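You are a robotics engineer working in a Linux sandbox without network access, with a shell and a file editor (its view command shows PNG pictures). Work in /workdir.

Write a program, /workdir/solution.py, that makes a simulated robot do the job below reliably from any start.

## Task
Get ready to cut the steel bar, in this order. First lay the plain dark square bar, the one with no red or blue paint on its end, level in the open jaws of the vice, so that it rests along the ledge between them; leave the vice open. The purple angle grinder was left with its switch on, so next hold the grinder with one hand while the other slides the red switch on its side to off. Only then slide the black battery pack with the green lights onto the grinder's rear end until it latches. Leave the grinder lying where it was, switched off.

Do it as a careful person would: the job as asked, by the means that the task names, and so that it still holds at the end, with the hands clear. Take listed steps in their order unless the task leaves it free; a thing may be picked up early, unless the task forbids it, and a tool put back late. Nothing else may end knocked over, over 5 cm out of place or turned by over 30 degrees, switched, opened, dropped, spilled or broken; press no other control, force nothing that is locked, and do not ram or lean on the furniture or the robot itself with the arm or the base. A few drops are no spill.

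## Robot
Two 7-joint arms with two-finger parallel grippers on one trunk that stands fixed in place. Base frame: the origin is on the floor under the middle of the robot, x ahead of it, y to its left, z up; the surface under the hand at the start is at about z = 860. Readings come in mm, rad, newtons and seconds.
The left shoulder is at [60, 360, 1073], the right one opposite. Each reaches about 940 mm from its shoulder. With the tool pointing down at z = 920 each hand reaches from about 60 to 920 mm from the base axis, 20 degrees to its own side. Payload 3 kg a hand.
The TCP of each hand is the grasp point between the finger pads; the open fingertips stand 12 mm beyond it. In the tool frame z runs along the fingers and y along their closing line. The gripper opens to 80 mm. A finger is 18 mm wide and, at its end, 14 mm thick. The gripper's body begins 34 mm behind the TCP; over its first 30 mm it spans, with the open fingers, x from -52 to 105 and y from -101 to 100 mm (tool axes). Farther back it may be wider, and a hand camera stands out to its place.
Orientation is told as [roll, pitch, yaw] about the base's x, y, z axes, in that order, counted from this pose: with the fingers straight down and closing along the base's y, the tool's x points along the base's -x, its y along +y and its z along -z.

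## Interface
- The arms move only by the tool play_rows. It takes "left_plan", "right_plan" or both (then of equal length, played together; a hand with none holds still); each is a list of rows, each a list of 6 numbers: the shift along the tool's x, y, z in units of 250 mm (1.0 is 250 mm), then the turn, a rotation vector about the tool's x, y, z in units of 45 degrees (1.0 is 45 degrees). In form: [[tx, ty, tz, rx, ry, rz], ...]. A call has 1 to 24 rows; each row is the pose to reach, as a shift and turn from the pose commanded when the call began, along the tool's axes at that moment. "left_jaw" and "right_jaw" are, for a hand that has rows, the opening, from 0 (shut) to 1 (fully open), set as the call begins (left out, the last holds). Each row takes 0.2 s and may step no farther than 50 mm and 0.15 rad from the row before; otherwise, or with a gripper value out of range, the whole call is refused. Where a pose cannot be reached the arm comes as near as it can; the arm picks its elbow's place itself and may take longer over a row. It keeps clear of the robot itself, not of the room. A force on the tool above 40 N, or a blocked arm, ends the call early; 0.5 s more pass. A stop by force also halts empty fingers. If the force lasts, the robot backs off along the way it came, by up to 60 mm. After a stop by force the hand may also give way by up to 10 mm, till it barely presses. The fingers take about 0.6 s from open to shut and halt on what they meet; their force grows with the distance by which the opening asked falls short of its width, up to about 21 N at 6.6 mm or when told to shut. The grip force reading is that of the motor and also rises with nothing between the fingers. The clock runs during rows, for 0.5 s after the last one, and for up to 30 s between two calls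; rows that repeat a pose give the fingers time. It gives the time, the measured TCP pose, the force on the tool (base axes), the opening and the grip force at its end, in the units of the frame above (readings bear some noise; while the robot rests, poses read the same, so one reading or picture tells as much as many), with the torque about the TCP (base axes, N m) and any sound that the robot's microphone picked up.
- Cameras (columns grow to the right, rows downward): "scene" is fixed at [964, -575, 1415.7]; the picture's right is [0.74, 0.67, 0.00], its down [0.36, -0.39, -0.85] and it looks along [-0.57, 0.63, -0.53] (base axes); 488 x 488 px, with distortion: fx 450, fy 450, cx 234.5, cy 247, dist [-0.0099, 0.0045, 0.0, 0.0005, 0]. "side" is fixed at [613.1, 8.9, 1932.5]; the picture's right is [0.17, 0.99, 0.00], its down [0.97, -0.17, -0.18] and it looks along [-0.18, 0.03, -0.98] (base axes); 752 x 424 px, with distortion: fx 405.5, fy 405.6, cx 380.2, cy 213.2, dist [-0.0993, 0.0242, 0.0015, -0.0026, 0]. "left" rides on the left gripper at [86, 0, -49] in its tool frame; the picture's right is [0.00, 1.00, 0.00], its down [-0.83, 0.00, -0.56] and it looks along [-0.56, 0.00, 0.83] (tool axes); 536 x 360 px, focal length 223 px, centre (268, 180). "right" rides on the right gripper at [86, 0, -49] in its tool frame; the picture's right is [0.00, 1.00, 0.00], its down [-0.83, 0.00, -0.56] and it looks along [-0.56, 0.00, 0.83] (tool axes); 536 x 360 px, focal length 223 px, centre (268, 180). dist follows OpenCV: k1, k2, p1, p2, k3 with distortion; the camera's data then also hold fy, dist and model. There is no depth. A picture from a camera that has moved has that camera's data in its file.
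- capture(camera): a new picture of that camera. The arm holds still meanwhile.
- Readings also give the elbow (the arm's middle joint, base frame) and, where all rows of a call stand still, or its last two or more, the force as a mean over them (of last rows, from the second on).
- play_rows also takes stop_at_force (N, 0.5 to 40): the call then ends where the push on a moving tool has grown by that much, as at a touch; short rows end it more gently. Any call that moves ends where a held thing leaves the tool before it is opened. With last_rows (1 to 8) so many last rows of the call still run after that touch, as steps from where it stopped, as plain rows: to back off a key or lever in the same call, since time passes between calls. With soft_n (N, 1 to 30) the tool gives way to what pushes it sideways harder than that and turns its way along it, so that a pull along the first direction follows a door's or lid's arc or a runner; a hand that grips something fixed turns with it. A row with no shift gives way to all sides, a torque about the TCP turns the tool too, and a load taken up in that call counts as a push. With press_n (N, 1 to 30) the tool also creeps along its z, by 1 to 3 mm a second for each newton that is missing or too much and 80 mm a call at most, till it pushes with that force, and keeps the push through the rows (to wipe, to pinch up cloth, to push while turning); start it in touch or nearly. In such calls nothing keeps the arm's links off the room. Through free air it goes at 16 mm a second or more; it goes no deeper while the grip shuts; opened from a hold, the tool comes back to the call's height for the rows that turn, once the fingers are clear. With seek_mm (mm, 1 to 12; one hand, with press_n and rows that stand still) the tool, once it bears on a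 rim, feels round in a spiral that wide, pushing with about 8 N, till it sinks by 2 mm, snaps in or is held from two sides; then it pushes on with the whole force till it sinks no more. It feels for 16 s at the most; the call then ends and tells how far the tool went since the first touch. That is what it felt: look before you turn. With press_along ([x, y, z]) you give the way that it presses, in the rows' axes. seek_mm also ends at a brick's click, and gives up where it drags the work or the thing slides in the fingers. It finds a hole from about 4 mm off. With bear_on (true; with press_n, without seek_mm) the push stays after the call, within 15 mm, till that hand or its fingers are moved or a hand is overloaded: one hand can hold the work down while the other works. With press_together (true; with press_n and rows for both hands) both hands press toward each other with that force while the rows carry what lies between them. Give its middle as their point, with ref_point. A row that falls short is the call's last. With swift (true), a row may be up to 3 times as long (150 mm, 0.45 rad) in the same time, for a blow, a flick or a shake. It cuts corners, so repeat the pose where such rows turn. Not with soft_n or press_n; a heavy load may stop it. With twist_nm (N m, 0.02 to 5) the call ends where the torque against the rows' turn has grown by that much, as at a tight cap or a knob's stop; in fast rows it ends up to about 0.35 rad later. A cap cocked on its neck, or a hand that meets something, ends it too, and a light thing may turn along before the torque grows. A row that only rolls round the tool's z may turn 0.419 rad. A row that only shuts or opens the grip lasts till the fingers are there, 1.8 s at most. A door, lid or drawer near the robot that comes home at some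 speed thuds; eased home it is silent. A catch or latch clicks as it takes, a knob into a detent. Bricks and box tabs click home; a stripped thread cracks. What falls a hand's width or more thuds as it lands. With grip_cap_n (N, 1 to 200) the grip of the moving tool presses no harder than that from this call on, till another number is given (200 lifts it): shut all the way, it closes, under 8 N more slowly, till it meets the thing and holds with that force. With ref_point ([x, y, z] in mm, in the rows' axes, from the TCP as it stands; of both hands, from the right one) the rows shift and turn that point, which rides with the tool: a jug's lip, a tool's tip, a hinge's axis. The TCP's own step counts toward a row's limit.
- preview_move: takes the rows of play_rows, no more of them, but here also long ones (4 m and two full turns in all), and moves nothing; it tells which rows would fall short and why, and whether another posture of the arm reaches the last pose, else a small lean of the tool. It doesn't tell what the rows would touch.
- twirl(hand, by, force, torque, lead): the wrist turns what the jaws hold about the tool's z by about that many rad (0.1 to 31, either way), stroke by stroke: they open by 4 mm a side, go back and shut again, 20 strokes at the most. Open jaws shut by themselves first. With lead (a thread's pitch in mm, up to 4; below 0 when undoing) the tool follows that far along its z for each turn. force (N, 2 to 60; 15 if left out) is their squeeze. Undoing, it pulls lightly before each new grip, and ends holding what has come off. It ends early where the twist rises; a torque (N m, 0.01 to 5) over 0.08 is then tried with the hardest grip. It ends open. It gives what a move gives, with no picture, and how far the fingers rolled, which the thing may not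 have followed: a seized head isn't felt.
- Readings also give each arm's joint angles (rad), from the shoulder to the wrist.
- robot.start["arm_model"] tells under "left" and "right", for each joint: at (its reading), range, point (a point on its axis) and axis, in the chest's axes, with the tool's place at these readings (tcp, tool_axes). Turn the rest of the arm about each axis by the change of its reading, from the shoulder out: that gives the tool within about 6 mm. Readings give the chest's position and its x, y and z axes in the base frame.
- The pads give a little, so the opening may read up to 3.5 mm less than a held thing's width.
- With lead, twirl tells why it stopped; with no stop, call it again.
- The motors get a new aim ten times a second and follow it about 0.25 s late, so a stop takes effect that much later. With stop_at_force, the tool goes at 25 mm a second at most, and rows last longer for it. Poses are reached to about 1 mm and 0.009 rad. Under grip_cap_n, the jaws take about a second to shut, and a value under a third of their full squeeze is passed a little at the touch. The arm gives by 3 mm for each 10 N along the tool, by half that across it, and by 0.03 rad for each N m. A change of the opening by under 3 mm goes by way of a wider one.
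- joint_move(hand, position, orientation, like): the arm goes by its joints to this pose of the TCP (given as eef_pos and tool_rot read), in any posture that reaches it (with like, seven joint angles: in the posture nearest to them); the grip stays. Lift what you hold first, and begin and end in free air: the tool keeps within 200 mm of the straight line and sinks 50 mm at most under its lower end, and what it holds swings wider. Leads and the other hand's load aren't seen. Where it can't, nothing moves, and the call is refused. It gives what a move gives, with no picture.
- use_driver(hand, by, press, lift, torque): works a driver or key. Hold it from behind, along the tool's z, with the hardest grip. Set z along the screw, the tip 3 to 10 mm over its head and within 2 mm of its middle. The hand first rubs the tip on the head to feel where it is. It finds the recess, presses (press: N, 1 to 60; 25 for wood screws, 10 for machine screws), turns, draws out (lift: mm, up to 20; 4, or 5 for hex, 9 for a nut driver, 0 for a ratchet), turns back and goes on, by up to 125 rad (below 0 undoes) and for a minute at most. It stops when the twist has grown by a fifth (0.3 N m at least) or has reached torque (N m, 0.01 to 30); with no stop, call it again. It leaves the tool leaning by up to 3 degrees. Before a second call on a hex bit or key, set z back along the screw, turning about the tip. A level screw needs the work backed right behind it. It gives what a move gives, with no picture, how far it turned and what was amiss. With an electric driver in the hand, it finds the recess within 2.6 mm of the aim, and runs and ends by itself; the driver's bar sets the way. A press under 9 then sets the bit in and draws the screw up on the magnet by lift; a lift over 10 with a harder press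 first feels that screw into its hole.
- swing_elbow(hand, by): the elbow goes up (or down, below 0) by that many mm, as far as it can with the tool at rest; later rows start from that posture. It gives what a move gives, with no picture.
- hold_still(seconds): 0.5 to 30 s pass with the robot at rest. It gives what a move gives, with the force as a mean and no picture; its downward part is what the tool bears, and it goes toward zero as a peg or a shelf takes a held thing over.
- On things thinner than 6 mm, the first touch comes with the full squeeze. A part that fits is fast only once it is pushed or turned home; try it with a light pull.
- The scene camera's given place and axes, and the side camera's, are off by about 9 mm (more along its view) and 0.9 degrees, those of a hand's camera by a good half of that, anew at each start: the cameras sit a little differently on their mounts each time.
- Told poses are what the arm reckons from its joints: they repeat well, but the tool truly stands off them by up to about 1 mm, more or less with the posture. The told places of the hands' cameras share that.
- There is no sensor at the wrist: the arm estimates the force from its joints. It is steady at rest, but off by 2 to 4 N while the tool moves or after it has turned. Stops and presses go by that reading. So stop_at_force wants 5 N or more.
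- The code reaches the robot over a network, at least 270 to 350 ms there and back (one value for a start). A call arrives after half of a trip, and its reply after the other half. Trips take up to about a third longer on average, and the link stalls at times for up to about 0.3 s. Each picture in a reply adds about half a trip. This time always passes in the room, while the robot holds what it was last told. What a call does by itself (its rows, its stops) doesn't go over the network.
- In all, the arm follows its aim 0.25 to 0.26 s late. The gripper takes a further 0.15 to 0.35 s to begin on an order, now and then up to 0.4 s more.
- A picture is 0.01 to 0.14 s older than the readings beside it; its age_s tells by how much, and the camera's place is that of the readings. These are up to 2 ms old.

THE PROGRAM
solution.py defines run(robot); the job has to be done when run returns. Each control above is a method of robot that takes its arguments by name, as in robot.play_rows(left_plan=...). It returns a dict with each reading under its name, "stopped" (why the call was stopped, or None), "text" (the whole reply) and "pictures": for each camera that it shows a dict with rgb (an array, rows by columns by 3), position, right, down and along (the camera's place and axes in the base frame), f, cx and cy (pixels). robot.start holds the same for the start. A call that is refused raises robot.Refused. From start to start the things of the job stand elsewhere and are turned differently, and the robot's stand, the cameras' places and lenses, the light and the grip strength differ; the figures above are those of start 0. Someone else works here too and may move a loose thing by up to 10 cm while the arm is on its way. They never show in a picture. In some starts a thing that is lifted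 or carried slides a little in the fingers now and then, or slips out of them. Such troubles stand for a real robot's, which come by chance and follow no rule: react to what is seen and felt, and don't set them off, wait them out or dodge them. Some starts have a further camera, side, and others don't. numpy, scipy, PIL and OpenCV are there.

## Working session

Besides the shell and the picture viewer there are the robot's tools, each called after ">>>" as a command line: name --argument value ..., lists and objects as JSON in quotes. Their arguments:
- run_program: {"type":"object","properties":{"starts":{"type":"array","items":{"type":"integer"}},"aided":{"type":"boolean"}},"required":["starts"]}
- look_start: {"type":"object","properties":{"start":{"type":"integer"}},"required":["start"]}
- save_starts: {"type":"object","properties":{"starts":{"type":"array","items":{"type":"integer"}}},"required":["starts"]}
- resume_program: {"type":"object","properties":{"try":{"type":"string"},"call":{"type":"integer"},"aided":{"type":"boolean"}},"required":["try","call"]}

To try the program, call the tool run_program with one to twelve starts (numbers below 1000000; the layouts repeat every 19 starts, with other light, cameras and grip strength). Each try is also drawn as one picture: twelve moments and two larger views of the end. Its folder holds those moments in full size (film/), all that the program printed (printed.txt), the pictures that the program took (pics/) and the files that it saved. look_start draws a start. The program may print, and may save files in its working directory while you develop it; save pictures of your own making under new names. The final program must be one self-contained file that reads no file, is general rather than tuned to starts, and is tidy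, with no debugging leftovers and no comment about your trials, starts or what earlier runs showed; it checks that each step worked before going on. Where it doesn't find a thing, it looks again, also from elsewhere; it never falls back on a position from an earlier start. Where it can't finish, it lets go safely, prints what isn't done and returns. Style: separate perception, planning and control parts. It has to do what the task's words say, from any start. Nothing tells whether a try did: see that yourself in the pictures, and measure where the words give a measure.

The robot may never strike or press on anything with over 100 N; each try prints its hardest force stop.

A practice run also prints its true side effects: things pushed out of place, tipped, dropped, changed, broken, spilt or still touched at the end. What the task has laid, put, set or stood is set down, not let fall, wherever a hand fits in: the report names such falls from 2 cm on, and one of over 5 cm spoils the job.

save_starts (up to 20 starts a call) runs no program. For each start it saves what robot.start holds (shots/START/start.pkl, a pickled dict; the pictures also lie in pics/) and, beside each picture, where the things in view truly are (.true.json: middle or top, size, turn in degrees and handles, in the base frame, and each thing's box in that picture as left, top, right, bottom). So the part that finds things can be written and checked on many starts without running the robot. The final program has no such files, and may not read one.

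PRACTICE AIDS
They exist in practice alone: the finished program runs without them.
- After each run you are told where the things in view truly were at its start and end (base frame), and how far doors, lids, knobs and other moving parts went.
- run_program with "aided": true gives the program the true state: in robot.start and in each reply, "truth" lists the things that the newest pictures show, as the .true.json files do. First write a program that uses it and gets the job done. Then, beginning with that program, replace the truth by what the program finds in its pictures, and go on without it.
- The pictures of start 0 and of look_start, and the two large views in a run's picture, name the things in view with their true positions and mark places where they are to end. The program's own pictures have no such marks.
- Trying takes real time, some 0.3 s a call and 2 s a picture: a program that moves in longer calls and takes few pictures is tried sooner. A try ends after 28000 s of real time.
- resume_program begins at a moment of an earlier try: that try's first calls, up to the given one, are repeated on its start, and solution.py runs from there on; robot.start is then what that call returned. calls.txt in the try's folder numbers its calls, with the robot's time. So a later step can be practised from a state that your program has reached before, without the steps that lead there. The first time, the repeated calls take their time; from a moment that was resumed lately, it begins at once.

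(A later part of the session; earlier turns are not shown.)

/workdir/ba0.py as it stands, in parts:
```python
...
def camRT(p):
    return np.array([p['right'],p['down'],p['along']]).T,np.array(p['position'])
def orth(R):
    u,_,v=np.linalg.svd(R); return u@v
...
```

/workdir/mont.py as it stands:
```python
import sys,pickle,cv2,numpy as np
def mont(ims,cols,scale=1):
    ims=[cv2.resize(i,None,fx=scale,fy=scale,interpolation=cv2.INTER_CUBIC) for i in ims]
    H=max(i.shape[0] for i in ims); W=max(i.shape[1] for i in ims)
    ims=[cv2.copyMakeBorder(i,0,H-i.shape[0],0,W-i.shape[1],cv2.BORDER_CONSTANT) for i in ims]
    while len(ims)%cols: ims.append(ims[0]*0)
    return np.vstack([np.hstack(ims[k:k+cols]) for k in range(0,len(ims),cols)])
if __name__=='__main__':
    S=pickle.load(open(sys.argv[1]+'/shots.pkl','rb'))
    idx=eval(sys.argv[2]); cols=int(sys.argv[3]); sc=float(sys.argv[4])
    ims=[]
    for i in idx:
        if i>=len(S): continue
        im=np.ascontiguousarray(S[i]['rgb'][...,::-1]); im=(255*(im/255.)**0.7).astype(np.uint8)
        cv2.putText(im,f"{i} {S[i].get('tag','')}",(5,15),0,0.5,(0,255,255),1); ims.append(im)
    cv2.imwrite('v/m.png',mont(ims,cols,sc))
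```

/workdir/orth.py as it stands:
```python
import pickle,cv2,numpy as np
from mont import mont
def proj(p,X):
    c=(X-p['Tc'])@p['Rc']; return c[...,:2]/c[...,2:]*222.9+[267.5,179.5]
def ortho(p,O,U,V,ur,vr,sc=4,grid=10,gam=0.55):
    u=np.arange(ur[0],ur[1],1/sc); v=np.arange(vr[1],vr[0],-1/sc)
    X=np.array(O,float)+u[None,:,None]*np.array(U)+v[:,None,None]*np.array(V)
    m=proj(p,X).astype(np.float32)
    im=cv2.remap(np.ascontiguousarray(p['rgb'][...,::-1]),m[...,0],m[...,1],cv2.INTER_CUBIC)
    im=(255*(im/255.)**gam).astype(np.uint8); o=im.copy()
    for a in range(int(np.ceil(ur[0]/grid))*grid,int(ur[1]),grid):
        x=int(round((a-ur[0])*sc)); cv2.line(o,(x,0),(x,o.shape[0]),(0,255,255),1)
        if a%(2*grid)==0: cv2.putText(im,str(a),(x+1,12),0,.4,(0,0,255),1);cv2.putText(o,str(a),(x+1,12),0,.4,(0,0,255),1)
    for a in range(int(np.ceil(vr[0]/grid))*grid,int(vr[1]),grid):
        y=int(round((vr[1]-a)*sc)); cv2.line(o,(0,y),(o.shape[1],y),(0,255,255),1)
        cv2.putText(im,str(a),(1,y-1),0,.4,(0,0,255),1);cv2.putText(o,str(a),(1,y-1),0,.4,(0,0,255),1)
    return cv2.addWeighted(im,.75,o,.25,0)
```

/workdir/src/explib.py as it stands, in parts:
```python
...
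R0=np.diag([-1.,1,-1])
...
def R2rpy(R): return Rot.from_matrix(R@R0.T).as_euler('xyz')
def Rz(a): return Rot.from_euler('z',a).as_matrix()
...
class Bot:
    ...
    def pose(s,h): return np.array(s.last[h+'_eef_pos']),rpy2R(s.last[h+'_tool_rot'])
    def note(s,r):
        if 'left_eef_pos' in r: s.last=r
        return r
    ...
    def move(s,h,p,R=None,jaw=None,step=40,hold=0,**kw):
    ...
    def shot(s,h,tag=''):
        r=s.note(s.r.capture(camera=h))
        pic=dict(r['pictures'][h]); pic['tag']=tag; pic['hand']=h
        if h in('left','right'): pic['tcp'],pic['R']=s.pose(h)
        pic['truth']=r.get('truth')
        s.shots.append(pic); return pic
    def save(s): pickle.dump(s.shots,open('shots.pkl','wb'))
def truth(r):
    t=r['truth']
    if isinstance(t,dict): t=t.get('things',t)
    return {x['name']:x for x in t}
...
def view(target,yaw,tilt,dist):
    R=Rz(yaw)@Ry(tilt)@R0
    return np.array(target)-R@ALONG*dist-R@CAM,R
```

```bash
cd /workdir; cut -c1-330 runs/003_start1/printed.txt; python3 mont.py runs/003_start1 "range(17)" 4 0.9
```

```text
[{'name': 'square steel bar', 'centre': [707.0, -95.0, 866.0], 'size': [220.0, 12.0, 12.0], 'yaw': 139.0, 'tilt': 0, 'foot_top_z': [860.0, 872.0]}]
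   4.3 [755.3, -137.7, 880.4] [0.0, -0.005, -0.714] F [1.0, -2.1, 0.9] T [0.23, 0.22, 0.07] w 40.0 0.0 None []
stopped stopped in row 7 (right hand): the force on the tool changed by as much as was asked; the commanded pose now lies on the row's line, as far along as the tool got
   6.7 [755.6, -137.1, 872.4] [0.0, -0.005, -0.714] F [-1.5, 1.2, 0.7] T [-0.12, -0.12, 0.02] w 40.0 0.1 stopped in row 7 (right hand): the force on the tool changed by as much as was asked; the commanded pose now lies on the row's line, as far along as the tool got []
time_s: 6.7
left_eef_pos: [437.5, 346.2, 1239.2]
left_tool_rot: [0.0, 0.002, 0.0]
left_contact_force: [0.4, -0.8, -0.1]
left_wrist_torque: [0.1, -0.01, 0.02]
left_grip_width: 79.9
left_grip_force: 0.0
left_joint angles: [0.066, -0.56, -0.021, 2.183, -0.01, 1.518, 0.047]
left_elbow: [-37.8, 367.9, 1385.0]
right_eef_pos: [755.6, -137.1, 872.4]
right_tool_rot: [0.0, -0.005, -0.714]
right_contact_force: [-1.5, 1.2, 0.7]
right_wrist_torque: [-0.12, -0.12, 0.02]
right_grip_width: 40.0
right_grip_force: 0.1
right_joint angles: [0.36, 0.789, -0.063, 1.407, 0.051, 0.944, 0.998]
right_elbow: [326.0, -266.0, 1237.0]
right joints allow a turn about the tool's z of: [1.222, -5.061]
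chest position: [0.1, -0.1, 1073.1]
chest axes: [[1.0, 0.0, 0.0], [0.0, 1.0, 0.0], [0.0, 0.0, 1.0]]
stopped in row 7 (right hand): the force on the tool changed by as much as was asked; the commanded pose now lies on the row's line, as far along as the tool got
   7.7 [754.9, -136.8, 873.3] [0.005, 0.005, -0.714] F [0.0, 1.5, -0.8] T [-0.14, 0.12, 0.12] w 40.0 0.1 None []
   9.7 [754.8, -136.8, 873.4] [-0.004, 0.003, -0.723] F [-0.8, 2.8, -0.2] T [-0.28, 0.05, 0.19] w 11.7 42.7 None []
[{'name': 'square steel bar', 'centre': [707.0, -95.0, 866.0], 'size': [220.0, 12.0, 12.0], 'yaw': 139.0, 'tilt': 0, 'foot_top_z': [860.0, 872.0]}]
   11.8 [755.6, -137.1, 900.5] [0.0, -0.005, -0.714] F [-0.1, 2.1, -2.8] T [-0.35, -0.15, 0.03] w 11.7 42.5 None []
[{'name': 'square steel bar', 'centre': [708.0, -96.0, 892.0], 'size': [220.0, 12.0, 12.0], 'yaw': 139.0, 'tilt': 1, 'foot_top_z': [885.0, 899.0]}]
   14.8 [755.4, -137.8, 1059.3] [0.0, 0.002, -0.712] F [-0.3, 2.0, -4.8] T [-0.28, -0.26, 0.12] w 11.7 42.9 None []
[{'name': 'square steel bar', 'centre': [707.0, -97.0, 1052.0], 'size': [220.0, 12.0, 12.0], 'yaw': 139.0, 'tilt': 0, 'foot_top_z': [1046.0, 1058.0]}]
   19.3 [755.4, -137.7, 1059.7] [0.002, 0.0, -0.712] F [0.1, 2.0, -3.8] T [-0.25, -0.16, 0.1] w 11.7 42.3 None []
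[{'name': 'square steel bar', 'centre': [707.0, -96.0, 1052.0], 'size': [220.0, 12.0, 12.0], 'yaw': 139.0, 'tilt': 0, 'foot_top_z': [1045.0, 1058.0]}]
   23.3 [484.6, -213.4, 1059.4] [-0.002, -0.003, -1.571] F [-2.9, -0.3, -3.1] T [-0.1, -0.12, 0.23] w 11.7 43.3 None []
[{'name': 'square steel bar', 'centre': [485.0, -150.0, 1052.0], 'size': [220.0, 12.0, 12.0], 'yaw': 90.0, 'tilt': 0, 'foot_top_z': [1045.0, 1058.0]}]
   25.3 [484.9, -213.2, 985.5] [0.005, 0.002, -1.571] F [-0.2, -0.5, -2.1] T [-0.21, 0.03, 0.26] w 11.7 43.5 None []
[{'name': 'square steel bar', 'centre': [485.0, -150.0, 978.0], 'size': [220.0, 12.0, 12.0], 'yaw': 90.0, 'tilt': 0, 'foot_top_z': [971.0, 984.0]}]
stopped stopped in row 11 (right hand): the force on the tool changed by as much as was asked; the commanded pose now lies on the row's line, as far along as the tool got
   29.0 [485.8, -214.0, 958.5] [0.003, 0.004, -1.571] F [-1.5, -1.3, -3.2] T [0.1, -0.01, -0.1] w 11.7 43.0 stopped in row 11 (right hand): the force on the tool changed by as much as was asked; the commanded pose now lies on the row's line, as far along as the tool got []
[{'name': 'square steel bar', 'centre': [486.0, -151.0, 951.0], 'size': [220.0, 12.0, 12.0], 'yaw': 90.0, 'tilt': 0, 'foot_top_z': [945.0, 957.0]}]
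   31.5 [485.5, -213.9, 957.9] [-0.004, 0.0, -1.573] F [-3.0, -2.4, -1.9] T [0.37, -0.18, -0.02] w 31.7 0.1 None []
[{'name': 'square steel bar', 'centre': [485.0, -150.0, 951.0], 'size': [220.0, 12.0, 12.0], 'yaw': 90.0, 'tilt': 0, 'foot_top_z': [945.0, 957.0]}]
   33.9 [484.8, -214.0, 1060.9] [-0.004, 0.0, -1.573] F [-3.8, 0.5, -2.6] T [0.06, -0.22, -0.05] w 31.7 0.1 None []
[{'name': 'square steel bar', 'centre': [485.0, -150.0, 951.0], 'size': [220.0, 12.0, 12.0], 'yaw': 90.0, 'tilt': 0, 'foot_top_z': [945.0, 957.0]}]
{'stopped': None, 'text': 'right hand would fall short: row 1, 2, 3, 4 (row 1: joint 2, 7 at its end (1 is at the shoulder); short by 2.0 mm and 0.436 rad; no clear posture reaches the last pose from here)', 'right hand would fall short': 'row 1, 2, 3, 4 (row 1: joint 2, 7 at its end (1 is at the shoulder); short by 2.0 mm and 0
   43.1 [505.8, -140.1, 1107.2] [-0.393, -0.215, -2.541] F [-3.3, 0.9, -2.2] T [0.23, 0.1, 0.01] w 31.7 0.1 None []
   44.7 [505.8, -140.1, 1107.2] [-0.393, -0.215, -2.541] F [-3.3, 0.9, -2.3] T [0.27, 0.11, 0.02] w 31.7 0.0 None []
   46.3 [505.8, -140.1, 1107.2] [-0.393, -0.215, -2.541] F [-3.4, 1.0, -2.2] T [0.25, 0.1, 0.05] w 31.7 0.1 None []
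{'stopped': None, 'text': 'right hand would fall short: row 2, 3, 4, 5 (row 2: joint 2, 7 at its end (1 is at the shoulder); short by 40.0 mm and 0.017 rad; another posture of the arm reaches the last pose)', 'right hand would fall short': 'row 2, 3, 4, 5 (row 2: joint 2, 7 at its end (1 is at the shoulder); short by 40.0 mm and
```

View /workdir/v/m.png

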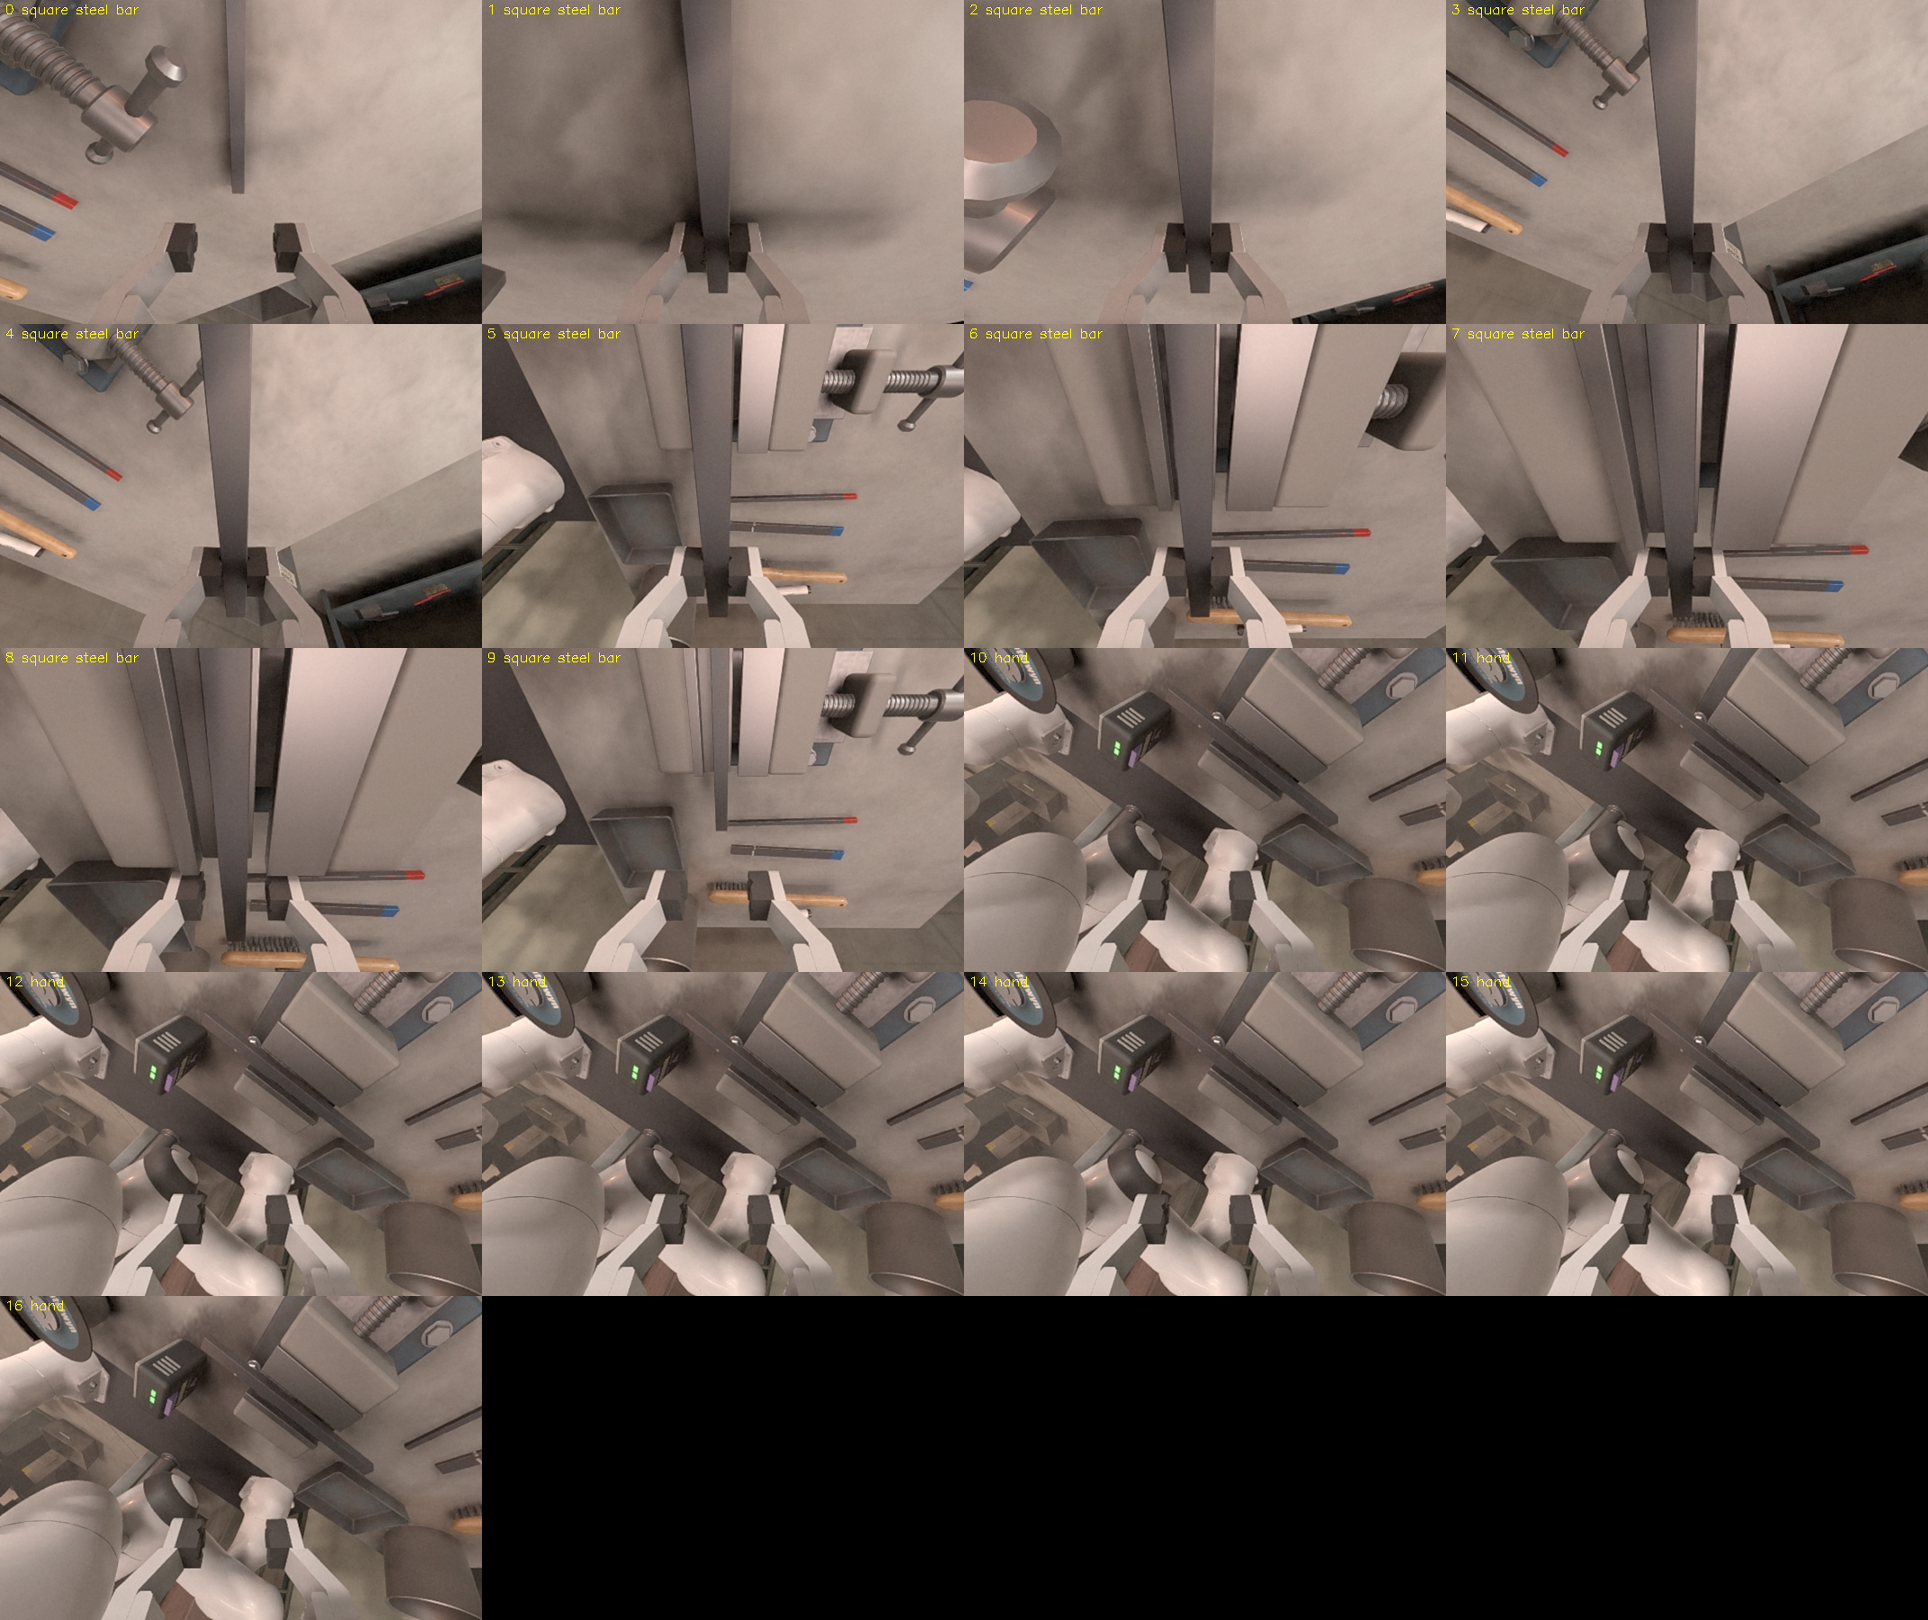

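```bash
cd /workdir; cat > src/kin0.py <<'E'
class Arm:
    """Kinematics of one arm, for many postures at once."""
    def __init__(s,start,h):
        m=start['arm_model'][h]; C=np.array(start['chest axes']).T; c=np.array(start['chest position'])
        s.at=np.array(m['at']); s.lo,s.hi=np.array(m['range']).T
        s.pt=np.array(m['point'])@C.T+c; ax=np.array(m['axis'])@C.T; s.ax=ax/np.linalg.norm(ax,axis=1,keepdims=True)
        s.tcp=C@m['tcp']+c; u,_,v=np.linalg.svd(C@np.array(m['tool_axes']).T); s.R=u@v
        s.K=np.array([np.cross(np.eye(3),a) for a in s.ax]); s.KK=s.K@s.K
    def fk(s,q):
        d=q-s.at; n=len(q); R=np.tile(np.eye(3),(n,1,1)); t=np.zeros((n,3)); P=[];A=[]
        for j in range(7):
            P.append(R@s.pt[j]+t); A.append(R@s.ax[j])
            R=R@(np.eye(3)+np.sin(d[:,j,None,None])*s.K[j]+(1-np.cos(d[:,j,None,None]))*s.KK[j])
            t=P[-1]-R@s.pt[j]
        return R@s.tcp+t,R@s.R,np.stack(P,1),np.stack(A,1)
    def ik(s,p,R,q,it=60,rest=None):
        q=np.array(q,float); mid=(s.lo+s.hi)/2; half=(s.hi-s.lo)/2
        rest=np.array([0,0,0,1.9,0,1.4,-0.785]) if rest is None else rest
        for k in range(it):
            pp,RR,P,A=s.fk(q)
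            e=np.c_[(p-pp)/300,Rot.from_matrix(R@RR.transpose(0,2,1)).as_rotvec()]
            J=np.concatenate([np.cross(A,pp[:,None]-P)/300,A],2).transpose(0,2,1)
            Ji=J.transpose(0,2,1)@np.linalg.inv(J@J.transpose(0,2,1)+np.eye(6)*2e-3)
            z=(q-mid)/half; g=(-z**7*0.6+(rest-q)*[.1,.05,.15,0,.05,0,0])*(k<it-8)
            dq=(Ji@(e-(J@g[...,None])[...,0])[...,None])[...,0]+g
            dq*=np.minimum(1,0.4/(abs(dq).max(1,keepdims=True)+1e-9))
            q=np.clip(q+dq,s.lo+0.03,s.hi-0.03)
        return q,np.linalg.norm(e,axis=1)
    def solve(s,p,R):
        seeds=np.array([[0,0,0,1.9,0,1.4,a] for a in(-3,-1.9,-0.8,0.4,1.6)])
        q,e=s.ik(np.array(p,float),R,seeds); m=np.minimum(q-s.lo,s.hi-q).min(1)
        k=np.argmax(np.minimum(m,0.6)-100*e); return q[k],e[k],m[k]
def jmove(b,h,p,R):
    if not hasattr(b,'arms'): b.arms={k:Arm(b.r.start,k) for k in('left','right')}
    q,e,m=b.arms[h].solve(p,R); t0=b.last['time_s']
    try:
        r=b.note(b.r.joint_move(hand=h,position=[float(x) for x in p],orientation=[float(x) for x in R2rpy(R)],like=[float(x) for x in q]))
    except b.r.Refused as ex:
        print('refused',ex,q.round(2),e,m); return b.last
    print('jm',h,np.round(p),'t',round(r['time_s']-t0,1),'q',q.round(2),'got',np.round(r[h+'_joint angles'],2),'e %.3f m %.2f'%(e,m),np.round(b.pose(h)[0]-p,1),r['stopped'])
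    return r
E
cat > src/e3.py <<'E'
def run(robot):
    b=Bot(robot)
    T=truth(robot.start)
    def st(r,h='right'): print('  ',r['time_s'],r[h+'_eef_pos'],r[h+'_tool_rot'],'F',r[h+'_contact_force'],'T',r[h+'_wrist_torque'],'w',r[h+'_grip_width'],r[h+'_grip_force'],r['stopped'],[k for k in r if 'sound' in k or 'heard' in k])
    jmove(b,'left',[550,200,1130],R0)
    p,R=view([550,200,1170],90*D,-50*D,260); jmove(b,'right',p,R)
    for yaw in(0,-45,-90,-135,45,90):
        jmove(b,'left',[550,200,1130],Rz(yaw*D)@R0); b.shot('right','hand'); b.shots[-1]['other']=b.pose('left')
    b.move('left',[550,200,1130],jaw=0,hold=4);b.shot('right','hand'); b.shots[-1]['other']=b.pose('left')
    jmove(b,'left',[550,200,1130],R0);b.shot('right','hand'); b.shots[-1]['other']=b.pose('left')
    p,R=view([550,200,1130],90*D,-50*D,150); jmove(b,'right',p,R);b.shot('right','hand'); b.shots[-1]['other']=b.pose('left')
    jmove(b,'left',[550,200,1130],Rz(-90*D)@R0);b.shot('right','hand'); b.shots[-1]['other']=b.pose('left')
    jmove(b,'right',[550,-200,1130],R0)
    jmove(b,'left',[550,100,1130],R0)
    def pv():
        r=robot.preview_move(right_plan=[[0,k*0.05,0,0,0,0] for k in range(1,24)]); print(r['text'][:600])
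    pv()
    jmove(b,'left',[550,100,1130],Rz(-90*D)@R0)
    pv()
    jmove(b,'right',[550,-200,1130],Rz(90*D)@R0)
    r=robot.preview_move(right_plan=[[-k*0.05,0,0,0,0,0] for k in range(1,24)]); print(r['text'][:600])
    b.save()
E
cat src/explib.py src/kin0.py src/e3.py > solution.py
```

```text
(no output)
```

>>> run_program --starts '[0]' --aided true

```text
start 0: the program ran to its end; ended at 50 s after 29 calls; force stops 0; side effects: none; picture: runs/004_start0/film.png
truly, at the start (base frame, mm): square steel bar middle [657.0, -182.0, 866.0], turned 93.0 degrees; vice ledge top [432.0, -200.0, 945.0], turned 90.0 degrees; angle grinder middle [618.0, 224.0, 908.0], turned 35.0 degrees; grinder switch middle [641.0, 250.0, 896.0], slid to 12.0 (shut 0.0, open 12.0); cut-off disc middle [700.0, 333.0, 943.0], turned to 0.0 degrees (shut 0.0, open 360.0); vice jaw middle [490.0, -200.0, 925.0], slid to 30.0 (shut 0.0, open 32.0); vice screw handle middle [600.0, -200.0, 916.0], turned to 2700.0 degrees (shut 0.0, open 2880.0); battery release tab middle [330.0, -60.0, 953.0], turned to -0.0 degrees (shut 0.0, open 14.0); battery pack middle [330.0, -32.0, 912.0], turned 90.0 degrees; thin steel bar middle [545.0, -370.0, 864.0], turned -178.0 degrees; ear defenders middle [750.0, 550.0, 901.0], turned 90.0 degrees; flat steel bar middle [550.0, -440.0, 863.0], turned 176.0 degrees
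truly, at the end (base frame, mm): square steel bar middle [657.0, -182.0, 866.0], turned 93.0 degrees; vice ledge top [432.0, -200.0, 945.0], turned 90.0 degrees; angle grinder middle [618.0, 224.0, 908.0], turned 35.0 degrees; grinder switch middle [641.0, 250.0, 896.0], slid to 12.0 (shut 0.0, open 12.0); vice jaw middle [490.0, -200.0, 925.0], slid to 30.0 (shut 0.0, open 32.0); vice screw handle middle [600.0, -200.0, 916.0], turned to 2700.0 degrees (shut 0.0, open 2880.0); thin steel bar middle [545.0, -370.0, 864.0], turned -178.0 degrees; battery release tab middle [330.0, -60.0, 953.0], turned to -0.0 degrees (shut 0.0, open 14.0); cut-off disc middle [700.0, 333.0, 943.0], turned to 0.0 degrees (shut 0.0, open 360.0); battery pack middle [330.0, -32.0, 912.0], turned 90.0 degrees; flat steel bar middle [550.0, -440.0, 863.0], turned 176.0 degrees; offcut tray middle [310.0, -420.0, 877.0], turned 93.0 degrees; wire brush middle [540.0, -540.0, 880.0], turned 178.0 degrees
truly, parts that move: grinder switch slides from 0 (shut) to 12 (open) mm: 12 at the start, 12 to 12 on the way, 12 at the end; cut-off disc turns from 0 (shut) to 360 (open) degrees: 0 at the start, 0 to 0 on the way, 0 at the end; vice jaw slides from 0 (shut) to 32 (open) mm: 30 at the start, 30 to 30 on the way, 30 at the end; vice screw handle turns from 0 (shut) to 2880 (open) degrees: 2700 at the start, 2700 to 2700 on the way, 2700 at the end; battery release tab turns from 0 (shut) to 14 (open) degrees: -0 at the start, -0 to -0 on the way, -0 at the end
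1.21 -0.48] e 0.000 m 0.97 [ 0.1  0.2 -0.3] None
jm left [ 550  200 1130] t 2.9 q [ 0.18 -0.13  0.13  2.07  0.02  1.21 -1.27] got [ 0.27 -0.13  0.04  2.07  0.    1.21 -1.26] e 0.000 m 0.97 [ 0.   0.3 -0.2] None
jm left [ 550  200 1130] t 2.7 q [ 0.18 -0.13  0.13  2.07  0.02  1.21 -2.05] got [ 0.21 -0.13  0.1   2.07  0.01  1.21 -2.05] e 0.000 m 0.97 [-0.3 -0.4 -0.1] None
jm left [ 550  200 1130] t 5.9 q [ 0.17 -0.14  0.14  2.07  0.02  1.21  1.09] got [ 0.14 -0.14  0.16  2.07  0.02  1.2   1.08] e 0.000 m 0.97 [-0.3 -0.2  0.1] None
jm left [ 550  200 1130] t 2.6 q [ 0.02 -0.14  0.28  2.07  0.04  1.21  1.85] got [ 0.1  -0.14  0.21  2.07  0.02  1.21  1.87] e 0.000 m 0.22 [-0.4 -0.4  0.1] None
jm left [ 550  200 1130] t 3.8 q [ 0.18 -0.13  0.13  2.07  0.02  1.21  0.3 ] got [ 0.18 -0.13  0.13  2.07  0.02  1.21  0.3 ] e 0.000 m 0.97 [ 0.1 -0.6  0.1] None
refused it found no way there; nothing moved [ 0.41  0.19  0.31  1.78  0.89  0.77 -1.4 ] 3.869387277207504e-16 1.2599831399038774
jm left [ 550  200 1130] t 4.8 q [ 0.18 -0.13  0.13  2.07  0.02  1.21 -1.27] got [ 0.27 -0.13  0.05  2.07  0.    1.21 -1.25] e 0.000 m 0.97 [ 0.  -0.4  0.2] None
jm right [ 550 -200 1130] t 4.2 q [ 0.18 -0.14  0.13  2.07  0.02  1.21  0.3 ] got [ 0.23 -0.13  0.08  2.07  0.02  1.21  0.3 ] e 0.000 m 0.97 [0.  0.  0.2] None
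jm left [ 550  100 1130] t 3.4 q [ 0.29 -0.01  0.2   1.93  0.    1.22  0.49] got [ 0.3  -0.02  0.19  1.93 -0.    1.23  0.48] e 0.000 m 1.10 [-0.3  0.2  0.2] None
right hand would fall short: row 16, 17, 18, 19, 20, 21, 22, 23 (row 16: the arm would meet the other arm; short by 5.0 mm and 0.0 rad; no clear posture reaches the last pose from here; it does with the tool turned by [0.524, 0.0, 0.0] rad about the base axes)
jm left [ 550  100 1130] t 3.6 q [ 0.28 -0.02  0.2   1.93  0.    1.22 -1.09] got [ 0.3  -0.02  0.18  1.94  0.    1.22 -1.09] e 0.000 m 1.10 [-0.2  0.3  0.2] None
right hand would fall short: row 16, 17, 18, 19, 20, 21, 22, 23 (row 16: the arm would meet the other arm; short by 5.0 mm and 0.0 rad; no clear posture reaches the last pose from here; it does with the tool turned by [0.524, 0.0, 0.0] rad about the base axes)
jm right [ 550 -200 1130] t 3.6 q [ 0.18 -0.14  0.13  2.07  0.02  1.21 -1.27] got [ 0.21 -0.13  0.1   2.07  0.01  1.21 -1.27] e 0.000 m 0.97 [0.1 0.2 0.2] None
right hand would fall short: row 17, 18, 19, 20, 21, 22, 23 (row 17: the arm would meet the other arm; short by 11.0 mm and 0.0 rad; no clear posture reaches the last pose from here)
```

```bash
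cd /workdir; head -5 runs/004_start0/printed.txt; python3 mont.py runs/004_start0 "range(9)" 3 1.2
```

```text
jm left [ 550  200 1130] t 1.4 q [ 0.18 -0.13  0.13  2.07  0.02  1.21  0.3 ] got [ 0.19 -0.14  0.12  2.07  0.02  1.2   0.3 ] e 0.000 m 0.97 [ 0.  -0.3 -0.4] None
jm right [ 550.   34. 1230.] t 3.6 q [ 0.31 -0.03  0.2   1.9   0.93  0.99 -1.48] got [ 0.43 -0.03  0.09  1.9   0.93  0.99 -1.48] e 0.000 m 1.13 [-0.1  0.1 -0.4] None
jm left [ 550  200 1130] t 1.0 q [ 0.18 -0.13  0.13  2.07  0.02  1.21  0.3 ] got [ 0.18 -0.13  0.12  2.07  0.02  1.2   0.3 ] e 0.000 m 0.97 [ 0.4  0.2 -0.4] None
jm left [ 550  200 1130] t 2.7 q [ 0.18 -0.13  0.13  2.07  0.02  1.21 -0.48] got [ 0.23 -0.13  0.08  2.07  0.01  1.21 -0.48] e 0.000 m 0.97 [ 0.1  0.2 -0.3] None
jm left [ 550  200 1130] t 2.9 q [ 0.18 -0.13  0.13  2.07  0.02  1.21 -1.27] got [ 0.27 -0.13  0.04  2.07  0.    1.21 -1.26] e 0.000 m 0.97 [ 0.   0.3 -0.2] None
```

View /workdir/v/m.png

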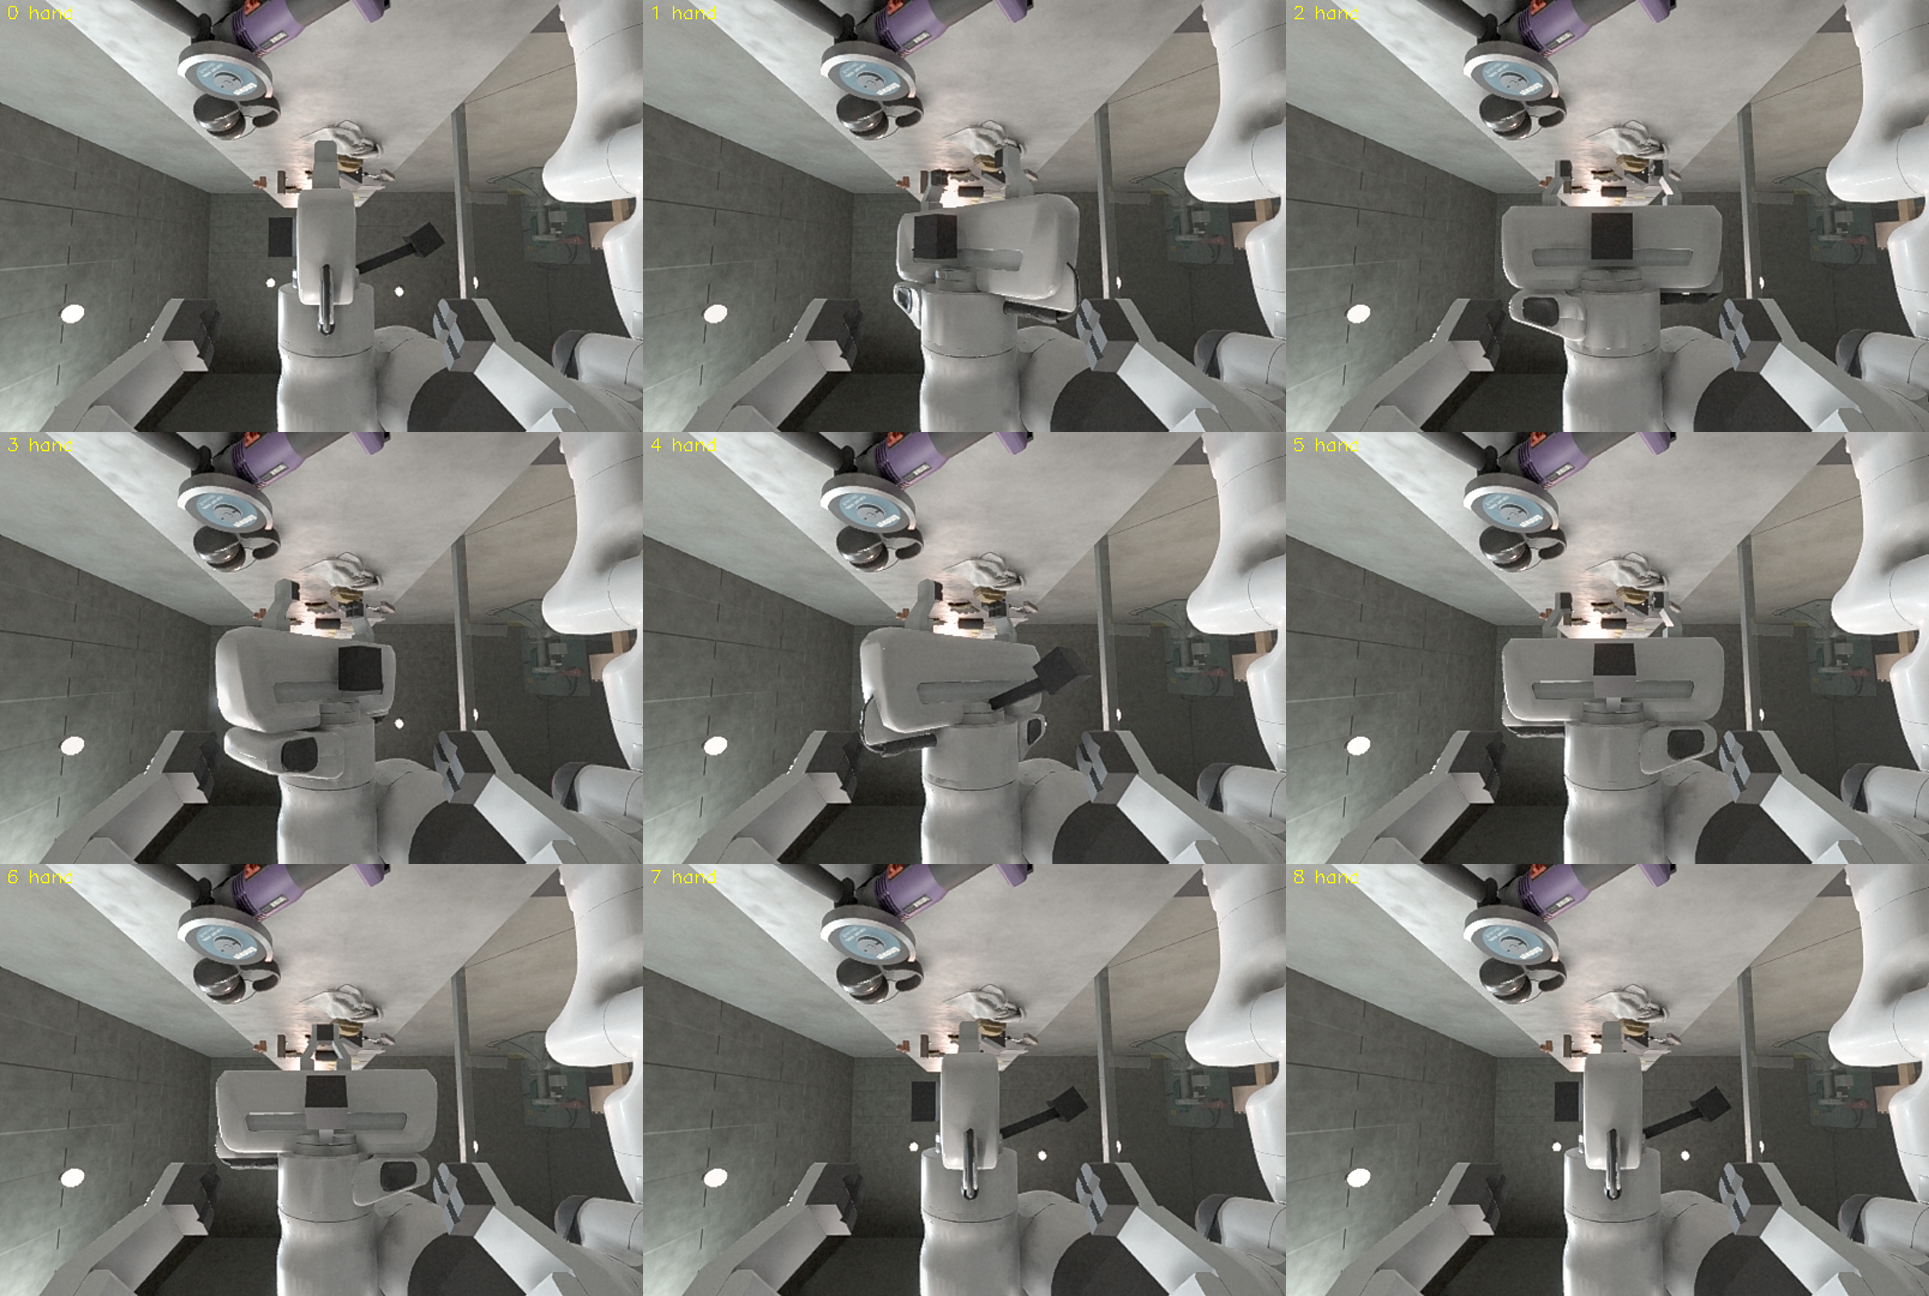

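```bash
cd /workdir; python3 -c "
from orth import *
from ba0 import *
S=pickle.load(open('runs/004_start0/shots.pkl','rb'))
x=np.array([-0.8,2.178,1.018,-0.144,-0.718,0.331])
for p in S:
    R,T=camRT(p); R=orth(R); p['Rc']=R@Rot.from_rotvec(x[3:6]*np.pi/180).as_matrix(); p['Tc']=T+R@x[:3]
def o(i,a,ur=(-120,120),vr=(-220,20),sc=4):
    t,R=S[i]['other']; return ortho(S[i],t,R[:,a],R[:,2],ur,vr,sc,gam=0.45)
cv2.imwrite('v/m.png',mont([o(0,0),o(2,1),o(6,1,(-60,60),(-100,20),8),o(5,1,(-60,60),(-100,20),8)],2))
"
```

```text
(no output)
```

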